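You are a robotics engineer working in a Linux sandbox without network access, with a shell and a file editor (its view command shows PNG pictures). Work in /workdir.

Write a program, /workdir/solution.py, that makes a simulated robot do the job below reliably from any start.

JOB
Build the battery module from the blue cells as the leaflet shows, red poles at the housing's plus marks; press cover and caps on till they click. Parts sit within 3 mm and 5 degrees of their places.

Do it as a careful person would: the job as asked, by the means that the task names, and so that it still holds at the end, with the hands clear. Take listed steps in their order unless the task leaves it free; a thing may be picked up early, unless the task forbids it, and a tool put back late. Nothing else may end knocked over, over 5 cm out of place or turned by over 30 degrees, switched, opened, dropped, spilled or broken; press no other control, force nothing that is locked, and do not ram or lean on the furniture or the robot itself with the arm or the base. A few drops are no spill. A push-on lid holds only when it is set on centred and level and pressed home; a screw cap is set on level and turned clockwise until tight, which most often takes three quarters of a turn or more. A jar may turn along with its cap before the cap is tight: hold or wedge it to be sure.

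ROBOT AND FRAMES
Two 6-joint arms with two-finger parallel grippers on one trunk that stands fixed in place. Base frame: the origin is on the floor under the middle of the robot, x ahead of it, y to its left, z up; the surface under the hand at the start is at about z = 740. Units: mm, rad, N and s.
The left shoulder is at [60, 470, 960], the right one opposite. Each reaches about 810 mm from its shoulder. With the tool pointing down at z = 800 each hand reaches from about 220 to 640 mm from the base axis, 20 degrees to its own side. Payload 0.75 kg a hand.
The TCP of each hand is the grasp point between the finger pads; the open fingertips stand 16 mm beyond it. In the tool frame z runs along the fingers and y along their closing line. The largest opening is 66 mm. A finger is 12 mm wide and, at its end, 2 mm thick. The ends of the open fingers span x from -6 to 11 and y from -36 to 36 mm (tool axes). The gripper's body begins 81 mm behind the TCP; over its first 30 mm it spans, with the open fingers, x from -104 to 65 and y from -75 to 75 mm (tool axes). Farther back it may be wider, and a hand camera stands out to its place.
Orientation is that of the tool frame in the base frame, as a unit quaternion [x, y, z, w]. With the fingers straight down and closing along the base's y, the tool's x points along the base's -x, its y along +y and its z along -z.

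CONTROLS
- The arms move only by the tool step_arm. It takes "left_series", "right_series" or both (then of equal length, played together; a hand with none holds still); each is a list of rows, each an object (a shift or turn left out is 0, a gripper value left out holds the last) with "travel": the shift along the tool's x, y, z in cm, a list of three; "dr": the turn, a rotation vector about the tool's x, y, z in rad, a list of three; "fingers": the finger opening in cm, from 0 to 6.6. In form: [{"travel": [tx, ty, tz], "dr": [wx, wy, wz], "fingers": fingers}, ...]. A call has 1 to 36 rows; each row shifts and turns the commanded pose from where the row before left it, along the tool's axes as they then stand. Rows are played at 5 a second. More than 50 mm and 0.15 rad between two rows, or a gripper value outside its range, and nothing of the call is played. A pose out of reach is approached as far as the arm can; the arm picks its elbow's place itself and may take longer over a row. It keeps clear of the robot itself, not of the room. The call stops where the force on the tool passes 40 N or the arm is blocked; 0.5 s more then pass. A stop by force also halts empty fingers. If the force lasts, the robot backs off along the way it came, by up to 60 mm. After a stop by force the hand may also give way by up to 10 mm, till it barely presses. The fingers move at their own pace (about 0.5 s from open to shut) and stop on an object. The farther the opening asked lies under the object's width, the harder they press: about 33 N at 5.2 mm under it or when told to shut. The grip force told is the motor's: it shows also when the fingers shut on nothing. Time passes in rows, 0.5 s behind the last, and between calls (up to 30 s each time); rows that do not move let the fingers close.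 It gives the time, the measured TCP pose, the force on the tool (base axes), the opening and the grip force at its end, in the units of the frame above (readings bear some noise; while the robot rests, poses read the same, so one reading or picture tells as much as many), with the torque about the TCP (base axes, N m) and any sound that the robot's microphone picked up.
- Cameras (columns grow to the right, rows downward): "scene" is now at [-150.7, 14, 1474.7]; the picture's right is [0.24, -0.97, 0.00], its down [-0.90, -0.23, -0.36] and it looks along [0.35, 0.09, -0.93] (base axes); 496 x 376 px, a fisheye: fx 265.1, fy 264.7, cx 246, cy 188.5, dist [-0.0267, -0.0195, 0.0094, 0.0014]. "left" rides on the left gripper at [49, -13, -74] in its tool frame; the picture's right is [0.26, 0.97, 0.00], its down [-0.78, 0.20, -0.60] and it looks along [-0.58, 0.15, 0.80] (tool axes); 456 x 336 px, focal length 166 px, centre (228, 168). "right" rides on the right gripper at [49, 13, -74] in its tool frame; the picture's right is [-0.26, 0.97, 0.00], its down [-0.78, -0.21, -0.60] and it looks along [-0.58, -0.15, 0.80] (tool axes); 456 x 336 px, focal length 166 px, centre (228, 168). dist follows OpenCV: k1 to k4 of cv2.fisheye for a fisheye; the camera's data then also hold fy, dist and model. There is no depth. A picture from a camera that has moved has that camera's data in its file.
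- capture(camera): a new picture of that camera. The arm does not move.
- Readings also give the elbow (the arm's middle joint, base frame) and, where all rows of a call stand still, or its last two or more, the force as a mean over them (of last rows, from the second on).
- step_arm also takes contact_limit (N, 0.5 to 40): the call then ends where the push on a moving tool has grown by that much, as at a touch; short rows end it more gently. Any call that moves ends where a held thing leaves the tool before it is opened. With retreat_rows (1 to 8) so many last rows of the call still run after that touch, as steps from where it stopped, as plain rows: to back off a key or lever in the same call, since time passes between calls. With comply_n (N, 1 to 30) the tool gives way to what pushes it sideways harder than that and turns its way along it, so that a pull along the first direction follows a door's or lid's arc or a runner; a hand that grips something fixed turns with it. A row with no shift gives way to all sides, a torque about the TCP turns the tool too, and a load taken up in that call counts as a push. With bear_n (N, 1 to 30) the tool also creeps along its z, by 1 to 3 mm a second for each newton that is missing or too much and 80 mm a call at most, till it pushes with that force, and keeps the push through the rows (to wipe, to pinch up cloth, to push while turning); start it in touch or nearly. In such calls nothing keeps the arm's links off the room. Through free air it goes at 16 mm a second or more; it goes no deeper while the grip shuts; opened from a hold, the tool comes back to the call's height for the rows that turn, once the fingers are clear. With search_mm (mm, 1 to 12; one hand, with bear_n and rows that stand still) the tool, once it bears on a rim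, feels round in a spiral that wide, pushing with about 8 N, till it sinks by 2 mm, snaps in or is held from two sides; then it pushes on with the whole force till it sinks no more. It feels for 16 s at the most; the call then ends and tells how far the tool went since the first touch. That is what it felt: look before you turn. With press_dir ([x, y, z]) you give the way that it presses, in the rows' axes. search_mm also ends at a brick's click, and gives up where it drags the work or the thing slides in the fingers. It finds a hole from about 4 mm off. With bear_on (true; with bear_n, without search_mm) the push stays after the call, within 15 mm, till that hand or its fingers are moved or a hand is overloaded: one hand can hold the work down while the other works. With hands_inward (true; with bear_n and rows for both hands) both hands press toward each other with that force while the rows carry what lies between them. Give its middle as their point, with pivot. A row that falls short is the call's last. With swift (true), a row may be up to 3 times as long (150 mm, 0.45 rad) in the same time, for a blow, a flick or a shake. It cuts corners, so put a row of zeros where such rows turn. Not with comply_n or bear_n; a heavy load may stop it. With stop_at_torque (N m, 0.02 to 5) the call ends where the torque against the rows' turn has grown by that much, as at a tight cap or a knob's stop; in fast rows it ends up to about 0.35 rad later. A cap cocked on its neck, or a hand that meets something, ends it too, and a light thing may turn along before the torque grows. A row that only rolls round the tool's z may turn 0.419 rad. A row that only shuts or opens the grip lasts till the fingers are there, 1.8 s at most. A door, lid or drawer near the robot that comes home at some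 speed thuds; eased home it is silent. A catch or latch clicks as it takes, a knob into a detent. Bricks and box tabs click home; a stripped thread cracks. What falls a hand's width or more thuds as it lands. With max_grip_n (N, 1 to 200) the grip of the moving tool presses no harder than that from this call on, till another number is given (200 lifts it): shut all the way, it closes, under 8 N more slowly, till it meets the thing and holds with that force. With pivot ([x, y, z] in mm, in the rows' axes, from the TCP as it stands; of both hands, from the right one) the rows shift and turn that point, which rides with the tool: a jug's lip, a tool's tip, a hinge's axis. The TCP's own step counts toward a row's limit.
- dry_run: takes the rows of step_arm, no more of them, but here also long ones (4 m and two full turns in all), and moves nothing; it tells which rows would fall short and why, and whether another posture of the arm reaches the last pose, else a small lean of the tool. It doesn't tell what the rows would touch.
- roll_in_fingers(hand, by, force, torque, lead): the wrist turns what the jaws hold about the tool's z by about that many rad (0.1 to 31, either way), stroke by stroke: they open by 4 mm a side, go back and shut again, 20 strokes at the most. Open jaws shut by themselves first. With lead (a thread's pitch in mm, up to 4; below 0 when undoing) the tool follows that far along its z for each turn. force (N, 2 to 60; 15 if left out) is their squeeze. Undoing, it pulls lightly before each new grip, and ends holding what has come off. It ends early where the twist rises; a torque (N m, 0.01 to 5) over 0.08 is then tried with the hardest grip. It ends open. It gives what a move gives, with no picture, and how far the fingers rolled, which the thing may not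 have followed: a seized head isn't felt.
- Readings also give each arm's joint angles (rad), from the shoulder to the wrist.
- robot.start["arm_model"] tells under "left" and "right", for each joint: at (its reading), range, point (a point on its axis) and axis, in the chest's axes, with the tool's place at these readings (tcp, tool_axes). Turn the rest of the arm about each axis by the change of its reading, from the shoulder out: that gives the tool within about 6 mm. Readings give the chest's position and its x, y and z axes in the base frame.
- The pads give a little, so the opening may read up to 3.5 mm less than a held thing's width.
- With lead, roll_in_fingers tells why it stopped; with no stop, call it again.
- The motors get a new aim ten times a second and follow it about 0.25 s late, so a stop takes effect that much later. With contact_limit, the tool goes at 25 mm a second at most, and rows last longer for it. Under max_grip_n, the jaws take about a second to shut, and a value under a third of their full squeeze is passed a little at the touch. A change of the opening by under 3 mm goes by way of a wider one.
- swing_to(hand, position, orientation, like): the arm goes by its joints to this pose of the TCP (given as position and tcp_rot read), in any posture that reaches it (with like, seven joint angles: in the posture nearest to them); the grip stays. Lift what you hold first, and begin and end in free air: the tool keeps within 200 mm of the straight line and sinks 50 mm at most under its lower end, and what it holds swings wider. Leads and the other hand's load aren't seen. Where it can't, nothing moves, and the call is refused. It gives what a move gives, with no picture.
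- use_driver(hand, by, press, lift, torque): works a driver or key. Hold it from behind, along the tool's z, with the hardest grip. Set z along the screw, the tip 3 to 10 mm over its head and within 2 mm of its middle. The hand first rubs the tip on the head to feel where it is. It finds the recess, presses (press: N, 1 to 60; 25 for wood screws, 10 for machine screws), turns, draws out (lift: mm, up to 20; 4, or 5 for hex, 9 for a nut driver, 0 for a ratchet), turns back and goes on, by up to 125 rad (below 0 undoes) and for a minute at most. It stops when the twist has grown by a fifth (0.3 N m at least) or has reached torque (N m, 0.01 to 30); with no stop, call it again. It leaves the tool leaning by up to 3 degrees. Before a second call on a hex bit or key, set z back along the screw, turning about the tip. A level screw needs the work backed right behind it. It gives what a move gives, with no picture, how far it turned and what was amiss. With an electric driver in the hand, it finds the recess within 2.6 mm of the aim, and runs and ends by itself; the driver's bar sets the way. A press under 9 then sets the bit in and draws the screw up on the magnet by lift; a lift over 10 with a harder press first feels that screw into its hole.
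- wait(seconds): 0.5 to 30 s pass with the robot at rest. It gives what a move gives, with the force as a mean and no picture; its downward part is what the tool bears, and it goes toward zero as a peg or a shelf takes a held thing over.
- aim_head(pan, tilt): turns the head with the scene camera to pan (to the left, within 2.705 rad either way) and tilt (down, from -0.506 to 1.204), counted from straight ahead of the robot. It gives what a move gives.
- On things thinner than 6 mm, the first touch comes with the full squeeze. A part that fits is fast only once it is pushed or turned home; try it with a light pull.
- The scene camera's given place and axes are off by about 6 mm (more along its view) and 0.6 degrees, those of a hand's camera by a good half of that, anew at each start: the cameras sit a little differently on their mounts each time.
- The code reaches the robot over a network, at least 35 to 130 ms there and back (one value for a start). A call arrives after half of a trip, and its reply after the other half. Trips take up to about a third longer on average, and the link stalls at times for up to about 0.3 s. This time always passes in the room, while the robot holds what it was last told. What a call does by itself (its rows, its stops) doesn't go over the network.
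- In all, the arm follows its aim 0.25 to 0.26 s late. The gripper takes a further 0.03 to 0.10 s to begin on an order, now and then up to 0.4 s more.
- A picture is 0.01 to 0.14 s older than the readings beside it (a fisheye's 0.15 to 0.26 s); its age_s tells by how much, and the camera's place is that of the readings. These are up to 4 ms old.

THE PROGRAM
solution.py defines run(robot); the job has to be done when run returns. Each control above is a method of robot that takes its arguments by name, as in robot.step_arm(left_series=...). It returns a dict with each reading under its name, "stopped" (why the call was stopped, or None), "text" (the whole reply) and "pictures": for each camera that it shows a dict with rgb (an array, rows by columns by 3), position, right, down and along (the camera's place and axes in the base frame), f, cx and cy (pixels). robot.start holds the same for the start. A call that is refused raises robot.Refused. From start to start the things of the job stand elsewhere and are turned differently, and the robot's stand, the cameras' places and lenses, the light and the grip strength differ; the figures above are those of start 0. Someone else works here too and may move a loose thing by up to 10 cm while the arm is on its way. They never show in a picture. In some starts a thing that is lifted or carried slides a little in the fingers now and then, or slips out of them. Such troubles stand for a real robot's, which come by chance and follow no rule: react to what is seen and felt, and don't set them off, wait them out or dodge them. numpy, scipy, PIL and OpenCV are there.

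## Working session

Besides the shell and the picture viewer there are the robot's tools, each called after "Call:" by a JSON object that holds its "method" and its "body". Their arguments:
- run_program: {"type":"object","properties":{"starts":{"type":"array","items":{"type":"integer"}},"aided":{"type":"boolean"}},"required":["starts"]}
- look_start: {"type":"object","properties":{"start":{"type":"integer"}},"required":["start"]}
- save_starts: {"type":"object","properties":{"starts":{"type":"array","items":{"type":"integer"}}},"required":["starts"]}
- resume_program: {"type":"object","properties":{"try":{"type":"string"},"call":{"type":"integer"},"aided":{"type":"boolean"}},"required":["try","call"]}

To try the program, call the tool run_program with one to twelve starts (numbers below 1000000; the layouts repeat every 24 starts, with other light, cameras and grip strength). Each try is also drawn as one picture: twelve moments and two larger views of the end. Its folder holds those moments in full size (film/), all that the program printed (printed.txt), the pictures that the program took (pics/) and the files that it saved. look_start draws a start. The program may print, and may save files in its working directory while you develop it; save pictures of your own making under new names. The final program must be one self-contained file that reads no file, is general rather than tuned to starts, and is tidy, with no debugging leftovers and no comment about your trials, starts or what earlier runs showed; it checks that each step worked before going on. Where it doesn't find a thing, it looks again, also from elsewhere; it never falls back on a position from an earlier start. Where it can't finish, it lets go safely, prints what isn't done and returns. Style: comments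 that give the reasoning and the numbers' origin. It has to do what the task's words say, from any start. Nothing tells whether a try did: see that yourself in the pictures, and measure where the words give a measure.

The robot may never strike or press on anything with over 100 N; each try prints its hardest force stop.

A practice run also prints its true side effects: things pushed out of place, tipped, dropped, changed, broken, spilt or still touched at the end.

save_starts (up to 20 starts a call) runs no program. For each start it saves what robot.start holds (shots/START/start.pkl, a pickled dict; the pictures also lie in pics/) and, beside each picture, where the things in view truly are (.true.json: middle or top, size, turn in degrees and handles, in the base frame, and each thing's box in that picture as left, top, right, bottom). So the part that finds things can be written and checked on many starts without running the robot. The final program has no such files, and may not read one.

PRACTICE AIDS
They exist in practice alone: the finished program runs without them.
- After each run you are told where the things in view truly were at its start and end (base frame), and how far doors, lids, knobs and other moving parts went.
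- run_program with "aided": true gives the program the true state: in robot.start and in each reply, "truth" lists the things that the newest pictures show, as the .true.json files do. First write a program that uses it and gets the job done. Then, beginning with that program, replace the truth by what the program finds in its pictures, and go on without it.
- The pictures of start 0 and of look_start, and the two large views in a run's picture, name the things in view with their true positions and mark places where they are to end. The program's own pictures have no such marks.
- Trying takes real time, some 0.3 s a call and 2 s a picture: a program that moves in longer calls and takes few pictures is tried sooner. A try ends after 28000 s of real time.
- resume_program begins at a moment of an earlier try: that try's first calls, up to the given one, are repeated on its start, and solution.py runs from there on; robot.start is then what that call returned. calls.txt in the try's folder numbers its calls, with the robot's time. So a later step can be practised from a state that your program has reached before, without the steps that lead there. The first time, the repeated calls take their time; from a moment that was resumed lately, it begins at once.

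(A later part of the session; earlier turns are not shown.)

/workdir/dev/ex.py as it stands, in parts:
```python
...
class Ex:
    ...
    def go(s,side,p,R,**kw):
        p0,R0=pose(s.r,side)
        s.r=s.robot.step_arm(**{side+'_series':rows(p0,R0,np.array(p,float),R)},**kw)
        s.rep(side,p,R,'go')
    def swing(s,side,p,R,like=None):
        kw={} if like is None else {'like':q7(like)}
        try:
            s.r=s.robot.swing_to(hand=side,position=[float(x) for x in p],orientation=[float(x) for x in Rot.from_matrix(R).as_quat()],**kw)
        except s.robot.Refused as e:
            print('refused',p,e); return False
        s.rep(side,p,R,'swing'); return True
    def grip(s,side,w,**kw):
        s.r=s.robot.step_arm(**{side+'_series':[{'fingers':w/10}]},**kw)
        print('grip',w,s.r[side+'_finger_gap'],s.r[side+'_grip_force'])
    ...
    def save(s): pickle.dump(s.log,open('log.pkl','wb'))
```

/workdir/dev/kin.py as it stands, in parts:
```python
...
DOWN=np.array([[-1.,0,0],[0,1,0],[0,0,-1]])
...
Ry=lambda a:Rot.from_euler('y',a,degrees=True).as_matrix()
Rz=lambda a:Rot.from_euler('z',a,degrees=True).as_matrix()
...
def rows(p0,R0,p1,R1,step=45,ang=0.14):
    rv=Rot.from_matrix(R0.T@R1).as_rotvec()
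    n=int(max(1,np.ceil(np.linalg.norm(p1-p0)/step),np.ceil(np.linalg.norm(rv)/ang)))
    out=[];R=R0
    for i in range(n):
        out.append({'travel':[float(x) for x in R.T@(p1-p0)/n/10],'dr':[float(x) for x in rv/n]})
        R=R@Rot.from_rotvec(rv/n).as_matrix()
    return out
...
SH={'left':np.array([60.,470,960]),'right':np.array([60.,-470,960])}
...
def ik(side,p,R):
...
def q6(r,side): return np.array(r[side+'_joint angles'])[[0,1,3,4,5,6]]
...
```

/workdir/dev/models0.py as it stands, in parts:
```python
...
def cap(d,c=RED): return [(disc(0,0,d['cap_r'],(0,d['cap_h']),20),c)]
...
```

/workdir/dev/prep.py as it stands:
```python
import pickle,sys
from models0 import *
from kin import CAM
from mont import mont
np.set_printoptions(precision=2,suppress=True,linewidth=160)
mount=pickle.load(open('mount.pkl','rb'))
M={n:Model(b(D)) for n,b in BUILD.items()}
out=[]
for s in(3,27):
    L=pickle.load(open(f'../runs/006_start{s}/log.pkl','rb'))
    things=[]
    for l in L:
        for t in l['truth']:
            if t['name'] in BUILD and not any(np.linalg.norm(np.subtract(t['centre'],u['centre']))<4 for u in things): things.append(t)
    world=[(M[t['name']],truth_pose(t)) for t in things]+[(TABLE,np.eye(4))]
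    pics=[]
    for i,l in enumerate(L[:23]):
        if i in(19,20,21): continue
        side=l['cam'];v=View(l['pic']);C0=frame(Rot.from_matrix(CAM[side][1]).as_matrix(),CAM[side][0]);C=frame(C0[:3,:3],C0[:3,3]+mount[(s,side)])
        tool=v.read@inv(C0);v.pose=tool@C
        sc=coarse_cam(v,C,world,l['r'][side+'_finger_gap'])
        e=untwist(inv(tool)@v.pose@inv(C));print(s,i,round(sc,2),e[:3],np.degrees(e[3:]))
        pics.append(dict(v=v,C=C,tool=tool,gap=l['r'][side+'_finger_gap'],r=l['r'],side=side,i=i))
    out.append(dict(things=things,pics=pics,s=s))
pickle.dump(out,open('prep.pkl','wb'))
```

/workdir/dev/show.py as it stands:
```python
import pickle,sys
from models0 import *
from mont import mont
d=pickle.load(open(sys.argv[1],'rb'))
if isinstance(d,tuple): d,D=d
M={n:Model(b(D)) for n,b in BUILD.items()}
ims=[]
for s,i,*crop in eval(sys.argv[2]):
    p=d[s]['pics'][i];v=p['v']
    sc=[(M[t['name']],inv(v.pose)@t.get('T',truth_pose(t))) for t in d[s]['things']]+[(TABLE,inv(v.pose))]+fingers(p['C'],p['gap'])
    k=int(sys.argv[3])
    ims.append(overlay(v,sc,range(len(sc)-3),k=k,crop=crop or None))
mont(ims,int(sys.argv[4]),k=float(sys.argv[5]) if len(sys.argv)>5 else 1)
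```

View /tmp/a.png

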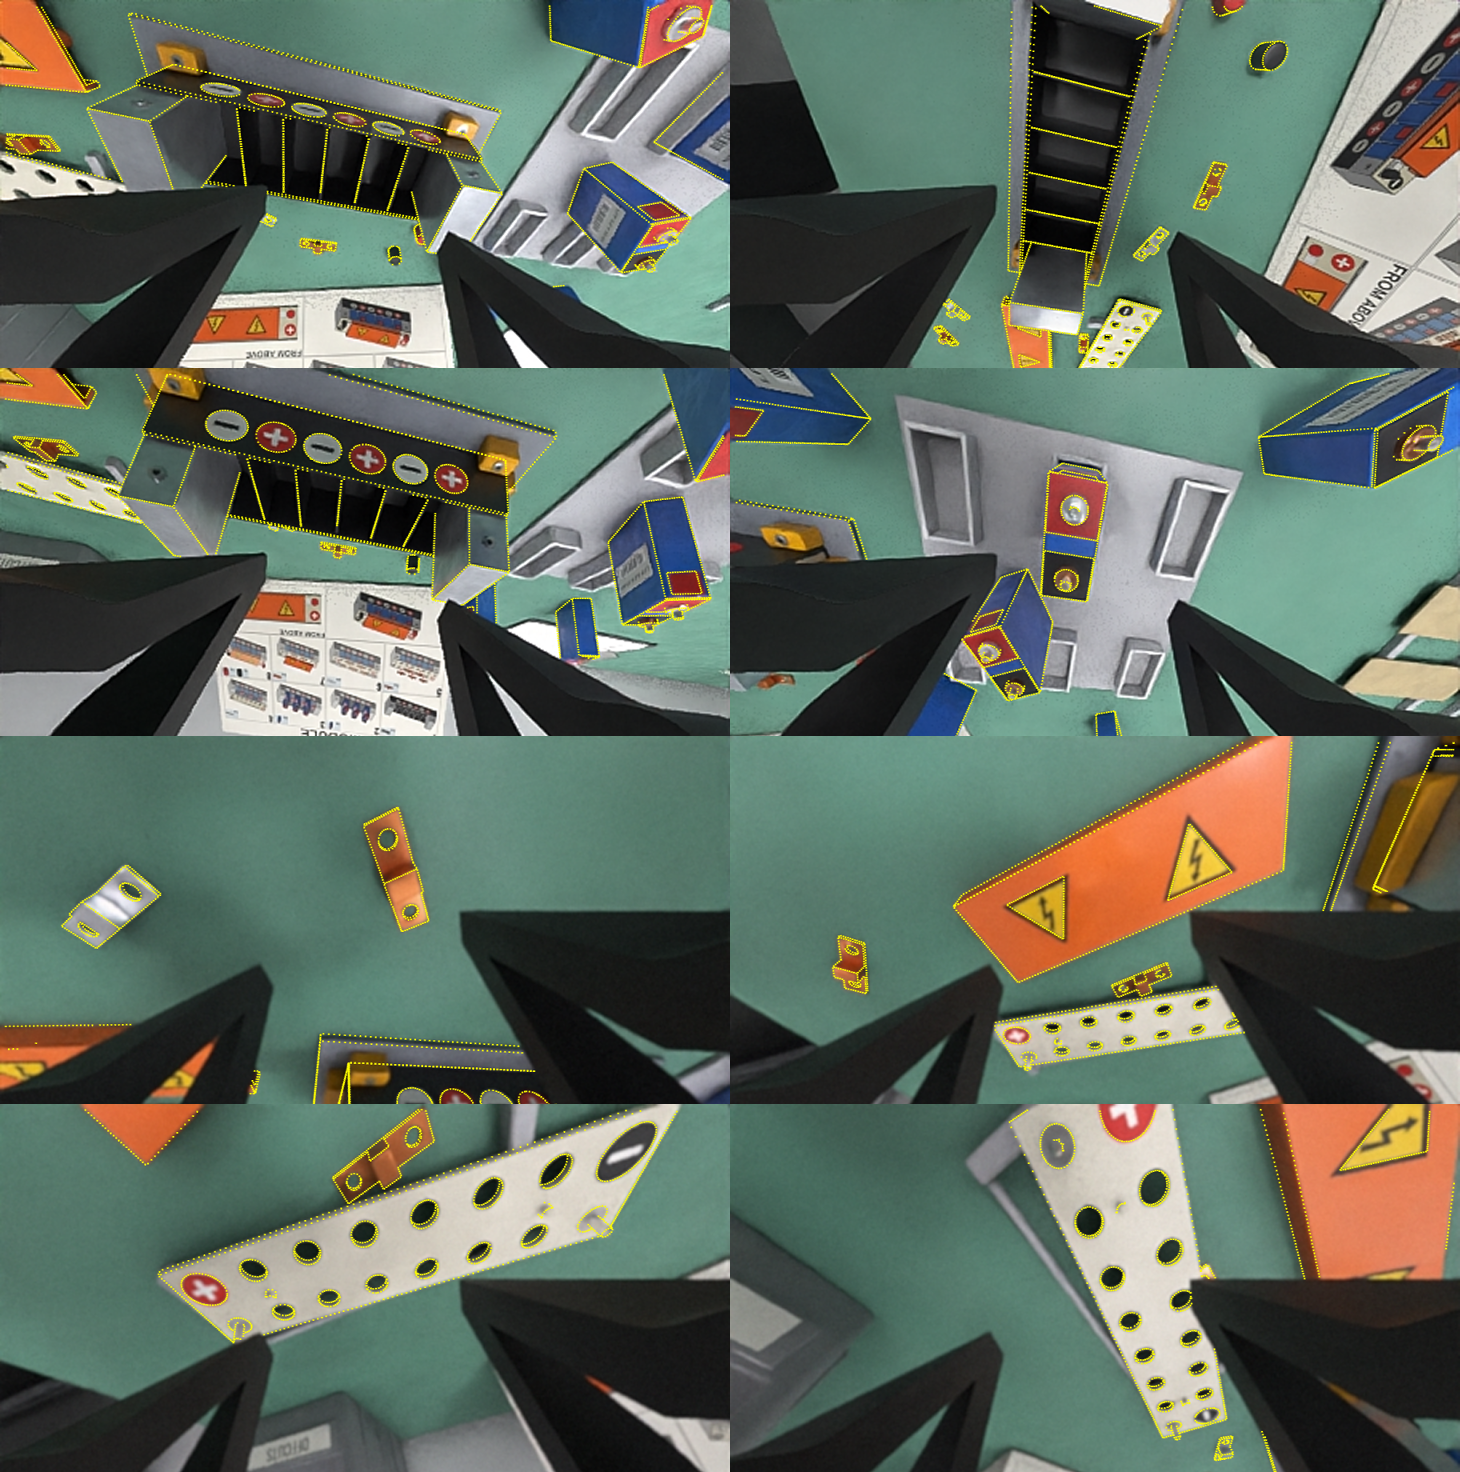

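```bash
cd /workdir
cat > solution.py <<'E'
import sys; sys.path.insert(0,'/workdir/dev')
from ex import *
def run(robot):
    t0=time.time()
    e=Ex(robot); rng=np.random.default_rng(int(robot.start['left_position'][0]*10))
    steps=[]
    e.cap('scene')
    e.go('right',[300,-450,1050],DOWN); e.go('left',[300,450,1050],DOWN)
    for side in('left','right'):
        g=1 if side=='left' else -1
        p=np.array([350,g*300,1000.]);R=DOWN
        e.swing(side,p,R)
        def mv(p1,R1,tag):
            nonlocal p,R
            rw=rows(p,R,p1,R1);q0=q6(e.r,side)
            e.r=robot.step_arm(**{side+'_series':rw});p,R=p1,R1
            steps.append(dict(side=side,tag=tag,p=p,R=R,r={k:v for k,v in e.r.items() if k not in('pictures','truth')}))
        def wait():
            e.r=robot.wait(seconds=.6)
            steps.append(dict(side=side,tag='wait',p=p,R=R,r={k:v for k,v in e.r.items() if k not in('pictures','truth')}))
        n=0
        while n<16:
            p1=np.array([rng.uniform(300,570),g*rng.uniform(-60,450),rng.uniform(900,960)])
            R1=Rz(rng.uniform(-170,170))@Ry(rng.uniform(-35,35))@DOWN
            q=ik(side,p1,R1)
            if not q or not ik(side,p1+30*(p1-SH[side])/np.linalg.norm(p1-SH[side]),R1): continue
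            ok=True;qp=q6(e.r,side);rv=Rot.from_matrix(R.T@R1).as_rotvec()
            for f in np.linspace(0,1,20):
                qs=ik(side,p+f*(p1-p),R@Rot.from_rotvec(f*rv).as_matrix())
                if not qs: ok=False;break
                qn=min(qs,key=lambda x:np.abs(x-qp).max())
                if np.abs(qn-qp).max()>.3 or qn[4]<.3: ok=False;break
                qp=qn
            if not ok or R1[0,2]<-.2: continue
            n+=1
            mv(p1,R1,'big');wait();e.cap(side)
            if n%3==0:
                for k in range(3):
                    mv(p+rng.normal(0,6,3),R@Rot.from_rotvec(rng.normal(0,.015,3)).as_matrix(),'small');wait();e.cap(side)
        for w in(40,15): e.grip(side,w);e.cap(side)
        e.grip(side,66)
        e.swing(side,[300,g*450,1050],DOWN)
    e.cap('scene')
    e.save();pickle.dump(steps,open('steps.pkl','wb'))
    print('real',t0,time.time()-t0)
E
```

```text
(no output)
```

Call:
{"method": "run_program", "body": {"starts": [1,4,5,8,14,29], "aided": true}}

```text
start 1: the program ran to its end; ended at 198 s after 204 calls; force stops 0; side effects: none; picture: runs/007_start1/film.png
truly, at the start (base frame, mm): blue cell middle [454.0, 276.0, 797.0], turned -160.0 degrees; blue cell middle [397.0, 396.0, 797.0], turned -86.0 degrees; blue cell middle [432.0, 531.0, 753.0], turned -78.0 degrees; blue cell middle [648.0, 301.0, 791.0], turned -141.0 degrees; blue cell middle [535.0, 355.0, 797.0], turned 90.0 degrees; blue cell middle [653.0, 405.0, 791.0], turned -125.0 degrees; busbar carrier middle [577.0, -250.0, 761.0], turned -90.0 degrees; copper strap middle [318.0, -85.0, 745.0], turned 5.0 degrees; copper strap middle [598.0, -68.0, 745.0], turned -116.0 degrees; copper strap middle [397.0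, -357.0, 745.0], turned -14.0 degrees; copper strap middle [570.0, 88.0, 745.0], turned -127.0 degrees; copper strap middle [360.0, -120.0, 745.0], turned -5.0 degrees; silver strap middle [337.0, 156.0, 745.0], turned 91.0 degrees; busbar cover middle [438.0, -245.0, 748.0], turned -170.0 degrees; red pole cap middle [301.0, 295.0, 750.0], turned 83.0 degrees; black pole cap middle [331.0, -13.0, 750.0], turned 115.0 degrees
truly, at the end (base frame, mm): blue cell middle [454.0, 276.0, 797.0], turned -160.0 degrees; blue cell middle [397.0, 396.0, 797.0], turned -86.0 degrees; blue cell middle [432.0, 531.0, 753.0], turned -78.0 degrees; blue cell middle [648.0, 301.0, 791.0], turned -141.0 degrees; blue cell middle [535.0, 355.0, 797.0], turned 90.0 degrees; blue cell middle [653.0, 405.0, 791.0], turned -125.0 degrees; busbar carrier middle [577.0, -250.0, 761.0], turned -90.0 degrees; copper strap middle [318.0, -85.0, 745.0], turned 5.0 degrees; copper strap middle [397.0, -357.0, 745.0], turned -14.0 degrees; copper strap middle [360.0, -120.0, 745.0], turned -5.0 degrees; silver strap middle [607.0, 203.0, 745.0], turned 67.0 degrees; busbar cover middle [438.0, -245.0, 748.0], turned -170.0 degrees; mica strip middle [340.0, 765.0, 751.0], turned -89.0 degrees; mica strip middle [425.0, 765.0, 751.0], turned -90.0 degrees
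go right goal [ 300 -450 1050] err [ 3.8  1.8 -2.1] [ 0.92  0.23 -0.34] None [5.6, 1.0, 3.7] q [ 0.07 -0.37  1.99  0.02  1.53  0.08] t 2.4
go left goal [ 300  450 1050] err [ 3.9 -2.2  0. ] [-0.23 -0.23  0.23] None [6.4, -1.6, 1.9] q [ 0.09 -0.38  1.99  0.    1.53  0.09] t 4.0
swing left goal [ 350.  300. 1000.] err [-4.6  3.4 -5.9] [ 0.46  0.92 -0.23] None [-6.6, 4.1, -1.9] q [ 0.53 -0.06  1.86  0.    1.36  0.52] t 5.3
grip 40 40.0 0.0
grip 15 15.0 0.1
grip 66 66.0 0.0
swing left goal [ 300  450 1050] err [ 1.8 -1.1 -4.1] [0.34 0.69 0.23] None [6.3, -1.9, 2.5] q [ 0.09 -0.38  2.   -0.01  1.53  0.09] t 103.4
swing right goal [ 350. -300. 1000.] err [-3.7 -3.9 -6. ] [-0.46  1.03  0.23] None [-6.0, -4.7, -2.2] q [ 0.53 -0.05  1.86  0.    1.36  0.52] t 104.7
grip 40 40.0 0.0
grip 15 15.0 0.0
grip 66 65.8 0.1
swing right goal [ 300 -450 1050] err [ 1.3  0.5 -4.2] [-0.34  0.8   0.  ] None [5.6, 1.7, 2.9] q [ 0.09 -0.37  2.   -0.01  1.53  0.09] t 197.6
real 1798047521.0640717 248.99983763694763

start 4: the program ran to its end; ended at 206 s after 204 calls; force stops 0; side effects: none; picture: runs/007_start4/film.png
truly, at the start (base frame, mm): blue cell middle [345.0, 220.0, 797.0], turned -90.0 degrees; blue cell middle [360.0, 270.0, 797.0], turned -99.0 degrees; blue cell middle [407.0, 456.0, 791.0], turned 139.0 degrees; blue cell middle [485.0, 220.0, 797.0], turned -90.0 degrees; blue cell middle [586.0, 285.0, 791.0], turned 51.0 degrees; blue cell middle [581.0, 416.0, 791.0], turned -33.0 degrees; busbar carrier middle [411.0, -397.0, 756.0], turned 178.0 degrees; copper strap middle [252.0, -353.0, 745.0], turned 70.0 degrees; copper strap middle [303.0, -153.0, 745.0], turned 42.0 degrees; copper strap middle [308.0, -248.0, 745.0], turned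 111.0 degrees; copper strap middle [332.0, -79.0, 745.0], turned -141.0 degrees; copper strap middle [264.0, -54.0, 745.0], turned -78.0 degrees; silver strap middle [318.0, 123.0, 745.0], turned 149.0 degrees; silver strap middle [324.0, 17.0, 745.0], turned -16.0 degrees; busbar cover middle [395.0, -254.0, 748.0], turned 88.0 degrees; red pole cap middle [557.0, -112.0, 750.0], turned 30.0 degrees
truly, at the end (base frame, mm): blue cell middle [345.0, 220.0, 797.0], turned -90.0 degrees; blue cell middle [360.0, 270.0, 797.0], turned -99.0 degrees; blue cell middle [407.0, 456.0, 791.0], turned 139.0 degrees; blue cell middle [485.0, 220.0, 797.0], turned -90.0 degrees; blue cell middle [586.0, 285.0, 791.0], turned 51.0 degrees; blue cell middle [581.0, 416.0, 791.0], turned -33.0 degrees; busbar carrier middle [411.0, -397.0, 756.0], turned 178.0 degrees; copper strap middle [252.0, -353.0, 745.0], turned 70.0 degrees; copper strap middle [303.0, -153.0, 745.0], turned 42.0 degrees; copper strap middle [308.0, -248.0, 745.0], turned 111.0 degrees; copper strap middle [332.0, -79.0, 745.0], turned -141.0 degrees; copper strap middle [264.0, -54.0, 745.0], turned -78.0 degrees; silver strap middle [318.0, 123.0, 745.0], turned 149.0 degrees; silver strap middle [324.0, 17.0, 745.0], turned -16.0 degrees; busbar cover middle [395.0, -254.0, 748.0], turned 88.0 degrees; red pole cap middle [557.0, -112.0, 750.0], turned 30.0 degrees
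go right goal [ 300 -450 1050] err [-1.2  1.1  1.3] [ 0.46 -0.23 -0.23] None [5.9, 1.0, 3.7] q [ 0.08 -0.4   2.    0.01  1.54  0.08] t 2.0
go left goal [ 300  450 1050] err [ 1.8 -0.8 -0.5] [-0.69 -0.11  0.23] None [5.6, -1.8, 2.5] q [ 0.08 -0.38  1.99  0.01  1.53  0.08] t 4.1
swing left goal [ 350.  300. 1000.] err [-4.   4.  -6.3] [0.46 1.38 0.11] None [-6.4, 5.0, -2.5] q [ 0.52 -0.05  1.86  0.01  1.36  0.52] t 5.4
grip 40 40.0 0.0
grip 15 15.0 0.1
grip 66 65.9 0.1
swing left goal [ 300  450 1050] err [ 1.  -1.  -3.6] [0.11 0.69 0.11] None [5.7, -2.5, 3.0] q [ 0.09 -0.38  2.   -0.    1.54  0.09] t 104.2
swing right goal [ 350. -300. 1000.] err [-3.8 -3.5 -5.8] [-0.34  1.15  0.34] None [-5.7, -4.7, -2.9] q [ 0.53 -0.05  1.86  0.    1.36  0.52] t 105.5
grip 40 40.0 0.1
grip 15 15.0 0.0
grip 66 66.0 0.0
swing right goal [ 300 -450 1050] err [ 0.5  1.5 -4. ] [ 0.    0.8  -0.11] None [6.1, 3.0, 3.1] q [ 0.09 -0.38  2.    0.    1.53  0.09] t 205.5
real 1798047489.4480002 258.86779141426086

start 5: the program ran to its end; ended at 233 s after 204 calls; force stops 0; side effects: none; picture: runs/007_start5/film.png
truly, at the start (base frame, mm): blue cell middle [341.0, 2.0, 791.0], turned 98.0 degrees; blue cell middle [395.0, 255.0, 797.0], turned -90.0 degrees; blue cell middle [483.0, 214.0, 797.0], turned -59.0 degrees; blue cell middle [648.0, 164.0, 791.0], turned 112.0 degrees; blue cell middle [573.0, 292.0, 797.0], turned -153.0 degrees; blue cell middle [555.0, 426.0, 753.0], turned -136.0 degrees; busbar carrier middle [577.0, -350.0, 761.0], turned -90.0 degrees; copper strap middle [457.0, -285.0, 745.0], turned -97.0 degrees; copper strap middle [379.0, -208.0, 745.0], turned 70.0 degrees; copper strap middle [311.0, -75.0, 745.0], turned 119.0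 degrees; copper strap middle [368.0, -462.0, 745.0], turned 52.0 degrees; silver strap middle [397.0, -34.0, 745.0], turned 82.0 degrees; silver strap middle [381.0, -119.0, 745.0], turned 64.0 degrees; busbar cover middle [313.0, -286.0, 748.0], turned -91.0 degrees; red pole cap middle [609.0, -52.0, 750.0], turned -88.0 degrees; black pole cap middle [293.0, 182.0, 750.0], turned 128.0 degrees
truly, at the end (base frame, mm): blue cell middle [341.0, 2.0, 791.0], turned 98.0 degrees; blue cell middle [395.0, 255.0, 797.0], turned -90.0 degrees; blue cell middle [483.0, 214.0, 797.0], turned -59.0 degrees; blue cell middle [648.0, 164.0, 791.0], turned 112.0 degrees; blue cell middle [573.0, 292.0, 797.0], turned -153.0 degrees; blue cell middle [555.0, 426.0, 753.0], turned -136.0 degrees; busbar carrier middle [577.0, -350.0, 761.0], turned -90.0 degrees; copper strap middle [499.0, -506.0, 745.0], turned 156.0 degrees; copper strap middle [379.0, -208.0, 745.0], turned 70.0 degrees; copper strap middle [311.0, -75.0, 745.0], turned 119.0 degrees; copper strap middle [368.0, -462.0, 745.0], turned 52.0 degrees; silver strap middle [397.0, -34.0, 745.0], turned 82.0 degrees; silver strap middle [381.0, -119.0, 745.0], turned 64.0 degrees; busbar cover middle [313.0, -286.0, 748.0], turned -91.0 degrees; mica strip middle [340.0, 665.0, 751.0], turned -89.0 degrees; mica strip middle [425.0, 665.0, 751.0], turned -90.0 degrees
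go right goal [ 300 -450 1050] err [1.  2.1 0.5] [ 0.69  0.23 -0.11] None [6.6, 1.0, 3.5] q [ 0.08 -0.38  1.99  0.01  1.54  0.08] t 1.9
go left goal [ 300  450 1050] err [ 2.4 -2.9 -2.6] [-1.03  0.11  0.34] None [7.1, -1.0, 2.5] q [ 0.08 -0.38  2.    0.02  1.52  0.08] t 4.3
swing left goal [ 350.  300. 1000.] err [-4.5  2.8 -6.2] [ 0.69  1.26 -0.23] None [-6.3, 5.1, -0.8] q [ 0.53 -0.05  1.85  0.    1.36  0.52] t 5.7
grip 40 40.0 0.1
grip 15 15.0 0.0
grip 66 66.0 0.1
swing left goal [ 300  450 1050] err [ 1.1 -1.8 -3.9] [0.11 0.69 0.34] None [7.1, -2.1, 2.8] q [ 0.09 -0.38  2.   -0.    1.53  0.1 ] t 117.6
swing right goal [ 350. -300. 1000.] err [-4.1 -3.4 -6.5] [-0.46  1.15  0.11] None [-7.7, -4.6, -2.5] q [ 0.53 -0.05  1.86  0.01  1.36  0.52] t 118.9
grip 40 40.0 0.1
grip 15 15.0 0.1
grip 66 65.5 0.1
swing right goal [ 300 -450 1050] err [-1.7  0.3 -9. ] [-0.23  1.38  0.46] None [0.3, 0.5, -4.6] q [ 0.09 -0.38  2.01  0.    1.53  0.07] t 232.5
real 1798047523.847372 265.55138659477234

start 8: the program ran to its end; ended at 200 s after 204 calls; force stops 0; side effects: none; picture: runs/007_start8/film.png
truly, at the start (base frame, mm): blue cell middle [325.0, 216.0, 791.0], turned 25.0 degrees; blue cell middle [445.0, 396.0, 797.0], turned 66.0 degrees; blue cell middle [396.0, 532.0, 791.0], turned 118.0 degrees; blue cell middle [608.0, 154.0, 791.0], turned -89.0 degrees; blue cell middle [559.0, 391.0, 797.0], turned 72.0 degrees; blue cell middle [614.0, 459.0, 791.0], turned 21.0 degrees; busbar carrier middle [331.0, -33.0, 749.0], turned 89.0 degrees; copper strap middle [383.0, -207.0, 745.0], turned 1.0 degrees; copper strap middle [388.0, -23.0, 745.0], turned 59.0 degrees; copper strap middle [561.0, -231.0, 745.0], turned 167.0 degrees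; copper strap middle [372.0, -279.0, 745.0], turned -62.0 degrees; copper strap middle [499.0, -346.0, 745.0], turned -137.0 degrees; silver strap middle [317.0, -196.0, 745.0], turned -166.0 degrees; silver strap middle [414.0, -386.0, 745.0], turned -43.0 degrees; busbar cover middle [467.0, -197.0, 748.0], turned -85.0 degrees; red pole cap middle [329.0, 112.0, 750.0], turned -124.0 degrees
truly, at the end (base frame, mm): blue cell middle [325.0, 216.0, 791.0], turned 25.0 degrees; blue cell middle [445.0, 396.0, 797.0], turned 66.0 degrees; blue cell middle [396.0, 532.0, 791.0], turned 118.0 degrees; blue cell middle [608.0, 154.0, 791.0], turned -89.0 degrees; blue cell middle [559.0, 391.0, 797.0], turned 72.0 degrees; blue cell middle [614.0, 459.0, 791.0], turned 21.0 degrees; busbar carrier middle [331.0, -33.0, 749.0], turned 89.0 degrees; copper strap middle [383.0, -207.0, 745.0], turned 1.0 degrees; copper strap middle [372.0, -279.0, 745.0], turned -62.0 degrees; silver strap middle [317.0, -196.0, 745.0], turned -166.0 degrees; silver strap middle [414.0, -386.0, 745.0], turned -43.0 degrees; busbar cover middle [467.0, -197.0, 748.0], turned -85.0 degrees; mica strip middle [340.0, 765.0, 751.0], turned -89.0 degrees
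go right goal [ 300 -450 1050] err [ 1.3  0.5 -1.3] [ 0.8   0.23 -0.23] None [5.9, 0.8, 2.5] q [ 0.07 -0.38  2.    0.01  1.53  0.08] t 2.2
go left goal [ 300  450 1050] err [ 1.4  0.8 -0.7] [-0.57 -0.23  0.23] None [6.6, 0.0, 2.4] q [ 0.07 -0.39  2.    0.01  1.53  0.07] t 4.4
swing left goal [ 350.  300. 1000.] err [-4.1  3.2 -6.2] [0.46 1.26 0.  ] None [-6.1, 5.1, -2.5] q [ 0.53 -0.05  1.86  0.    1.36  0.52] t 5.7
grip 40 40.2 0.1
grip 15 14.8 0.1
grip 66 65.9 0.0
swing left goal [ 300  450 1050] err [-2.  -0.1 -8. ] [0.23 1.83 0.23] None [-0.1, -1.3, -4.2] q [ 0.08 -0.37  2.01  0.    1.54  0.09] t 99.3
swing right goal [ 350. -300. 1000.] err [-4.3 -3.3 -6.4] [-0.34  1.38  0.34] None [-5.4, -3.9, -2.0] q [ 0.52 -0.05  1.86  0.01  1.36  0.52] t 100.5
grip 40 40.2 0.0
grip 15 14.8 0.0
grip 66 65.9 0.0
swing right goal [ 300 -450 1050] err [ 0.2  2.1 -3.5] [-0.11  0.92  0.8 ] None [5.3, 1.3, 3.8] q [ 0.09 -0.38  2.   -0.    1.54  0.08] t 200.4
real 1798047489.670333 253.3226022720337

start 14: the program ran to its end; ended at 200 s after 204 calls; force stops 0; side effects: none; picture: runs/007_start14/film.png
truly, at the start (base frame, mm): blue cell middle [345.0, 220.0, 797.0], turned -90.0 degrees; blue cell middle [415.0, 269.0, 797.0], turned -21.0 degrees; blue cell middle [416.0, 376.0, 797.0], turned -118.0 degrees; blue cell middle [540.0, 141.0, 791.0], turned 167.0 degrees; blue cell middle [487.0, 262.0, 797.0], turned 75.0 degrees; blue cell middle [619.0, 255.0, 791.0], turned 155.0 degrees; busbar carrier middle [424.0, -445.0, 749.0], turned 5.0 degrees; copper strap middle [313.0, 13.0, 745.0], turned 7.0 degrees; copper strap middle [299.0, -245.0, 745.0], turned -177.0 degrees; copper strap middle [686.0, -308.0, 745.0], turned -65.0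 degrees; copper strap middle [277.0, -187.0, 745.0], turned -32.0 degrees; copper strap middle [350.0, -47.0, 745.0], turned -97.0 degrees; silver strap middle [271.0, 91.0, 745.0], turned 93.0 degrees; busbar cover middle [476.0, -245.0, 748.0], turned -16.0 degrees; red pole cap middle [335.0, -159.0, 750.0], turned 131.0 degrees; black pole cap middle [257.0, -48.0, 750.0], turned 117.0 degrees
truly, at the end (base frame, mm): blue cell middle [345.0, 220.0, 797.0], turned -90.0 degrees; blue cell middle [415.0, 269.0, 797.0], turned -21.0 degrees; blue cell middle [416.0, 376.0, 797.0], turned -118.0 degrees; blue cell middle [540.0, 141.0, 791.0], turned 167.0 degrees; blue cell middle [487.0, 262.0, 797.0], turned 75.0 degrees; blue cell middle [619.0, 255.0, 791.0], turned 155.0 degrees; busbar carrier middle [424.0, -445.0, 749.0], turned 5.0 degrees; copper strap middle [299.0, -245.0, 745.0], turned -177.0 degrees; copper strap middle [686.0, -308.0, 745.0], turned -65.0 degrees; copper strap middle [277.0, -187.0, 745.0], turned -32.0 degrees; copper strap middle [350.0, -47.0, 745.0], turned -97.0 degrees; silver strap middle [271.0, 91.0, 745.0], turned 93.0 degrees; busbar cover middle [476.0, -245.0, 748.0], turned -16.0 degrees; red pole cap middle [335.0, -159.0, 750.0], turned 131.0 degrees; black pole cap middle [257.0, -48.0, 750.0], turned 117.0 degrees; mica strip middle [290.0, 715.0, 751.0], turned -89.0 degrees
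go right goal [ 300 -450 1050] err [-0.1  2.3  0.6] [ 0.34  0.11 -0.23] None [6.4, 0.8, 2.3] q [ 0.09 -0.39  1.99  0.01  1.54  0.09] t 1.8
go left goal [ 300  450 1050] err [-0.2  0.   0.3] [-0.69  0.34  0.57] None [5.6, -1.1, 2.7] q [ 0.07 -0.39  1.99  0.01  1.54  0.08] t 4.2
swing left goal [ 350.  300. 1000.] err [-4.6  3.5 -6.3] [ 0.69  1.26 -0.11] None [-6.3, 4.0, -2.4] q [ 0.53 -0.05  1.85  0.    1.36  0.53] t 5.5
grip 40 40.0 0.2
grip 15 14.9 0.0
grip 66 65.5 0.1
swing left goal [ 300  450 1050] err [-1.8 -0.8 -8.4] [ 0.34  1.83 -0.11] None [0.6, -1.6, -4.8] q [ 0.09 -0.37  2.01 -0.    1.54  0.09] t 104.6
swing right goal [ 350. -300. 1000.] err [-4.1 -3.1 -6.2] [-0.46  1.15  0.11] None [-6.2, -4.4, -1.7] q [ 0.53 -0.05  1.86  0.    1.36  0.52] t 105.8
grip 40 40.0 0.1
grip 15 14.9 0.1
grip 66 66.1 0.1
swing right goal [ 300 -450 1050] err [ 1.   0.3 -3.6] [-0.57  0.92  0.92] None [7.3, 0.1, 3.1] q [ 0.09 -0.38  2.   -0.01  1.54  0.07] t 200.2
real 1798047486.6017218 251.06734108924866

start 29: the program ran to its end; ended at 208 s after 204 calls; force stops 0; side effects: none; picture: runs/007_start29/film.png
truly, at the start (base frame, mm): blue cell middle [341.0, 2.0, 791.0], turned 98.0 degrees; blue cell middle [395.0, 255.0, 797.0], turned -90.0 degrees; blue cell middle [483.0, 214.0, 797.0], turned -59.0 degrees; blue cell middle [648.0, 164.0, 791.0], turned 112.0 degrees; blue cell middle [573.0, 292.0, 797.0], turned -153.0 degrees; blue cell middle [555.0, 426.0, 753.0], turned -136.0 degrees; busbar carrier middle [577.0, -350.0, 761.0], turned -90.0 degrees; copper strap middle [457.0, -285.0, 745.0], turned -97.0 degrees; copper strap middle [379.0, -208.0, 745.0], turned 70.0 degrees; copper strap middle [311.0, -75.0, 745.0], turned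 119.0 degrees; copper strap middle [368.0, -462.0, 745.0], turned 52.0 degrees; silver strap middle [397.0, -34.0, 745.0], turned 82.0 degrees; silver strap middle [381.0, -119.0, 745.0], turned 64.0 degrees; busbar cover middle [313.0, -286.0, 748.0], turned -91.0 degrees; red pole cap middle [609.0, -52.0, 750.0], turned -88.0 degrees; black pole cap middle [293.0, 182.0, 750.0], turned 128.0 degrees
truly, at the end (base frame, mm): blue cell middle [341.0, 2.0, 791.0], turned 98.0 degrees; blue cell middle [395.0, 255.0, 797.0], turned -90.0 degrees; blue cell middle [483.0, 214.0, 797.0], turned -59.0 degrees; blue cell middle [648.0, 164.0, 791.0], turned 112.0 degrees; blue cell middle [573.0, 292.0, 797.0], turned -153.0 degrees; blue cell middle [555.0, 426.0, 753.0], turned -136.0 degrees; busbar carrier middle [577.0, -350.0, 761.0], turned -90.0 degrees; copper strap middle [499.0, -505.0, 745.0], turned 156.0 degrees; copper strap middle [379.0, -208.0, 745.0], turned 70.0 degrees; copper strap middle [311.0, -75.0, 745.0], turned 119.0 degrees; copper strap middle [368.0, -462.0, 745.0], turned 52.0 degrees; silver strap middle [397.0, -34.0, 745.0], turned 82.0 degrees; silver strap middle [381.0, -119.0, 745.0], turned 64.0 degrees; busbar cover middle [313.0, -286.0, 748.0], turned -91.0 degrees; red pole cap middle [609.0, -52.0, 750.0], turned -88.0 degrees; mica strip middle [340.0, 665.0, 751.0], turned -89.0 degrees
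go right goal [ 300 -450 1050] err [ 1.4 -0.4 -1.7] [ 0.46  0.11 -0.34] None [5.9, 0.0, 3.7] q [ 0.07 -0.38  2.    0.01  1.53  0.08] t 1.6
go left goal [ 300  450 1050] err [ 1.2 -0.2 -0.3] [-0.46  0.57  0.23] None [6.8, -1.6, 3.6] q [ 0.07 -0.38  1.99  0.01  1.54  0.08] t 4.0
swing left goal [ 350.  300. 1000.] err [-4.   3.1 -6.8] [ 0.57  1.26 -0.23] None [-5.9, 4.4, -1.7] q [ 0.53 -0.05  1.86  0.    1.36  0.52] t 5.3
grip 40 40.1 0.1
grip 15 15.0 0.1
grip 66 65.6 0.1
swing left goal [ 300  450 1050] err [ 1.9 -1.5 -3.1] [ 0.11  0.8  -0.8 ] None [7.6, -1.1, 2.2] q [ 0.09 -0.37  1.99  0.    1.54  0.07] t 106.1
swing right goal [ 350. -300. 1000.] err [-3.9 -3.5 -6.1] [-0.46  1.38  0.11] None [-6.3, -3.7, -2.1] q [ 0.53 -0.05  1.85  0.    1.36  0.52] t 107.4
grip 40 40.1 0.2
grip 15 15.0 0.0
grip 66 65.6 0.0
swing right goal [ 300 -450 1050] err [ 1.6  0.9 -3.8] [-0.34  1.03  0.69] None [6.5, 1.5, 3.0] q [ 0.09 -0.37  1.99 -0.    1.54  0.08] t 208.0
real 1798047489.021201 254.99249744415283
```

```bash
cd /workdir; ls; ls dev runs; wc -l dev/*.py solution.py
```

```text
dev
lst.py
pics
runs
shots
solution.py
start0
dev:
__pycache__
ex.py
fit1.pkl
fitall.py
fitfinger.py
kin.py
models0.py
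mont.py
mount.pkl
prep.pkl
prep.py
show.py
t1.py
t2.py
t3.py
vis0.py

runs:
002_start1
004_start3
005_start11
006_start27
006_start3
007_start1
007_start14
007_start29
007_start4
007_start5
007_start8
   27 dev/ex.py
   59 dev/fitall.py
   71 dev/fitfinger.py
   76 dev/kin.py
  101 dev/models0.py
   14 dev/mont.py
   25 dev/prep.py
   13 dev/show.py
   17 dev/t1.py
   16 dev/t2.py
   10 dev/t3.py
  122 dev/vis0.py
   45 solution.py
  596 total
```

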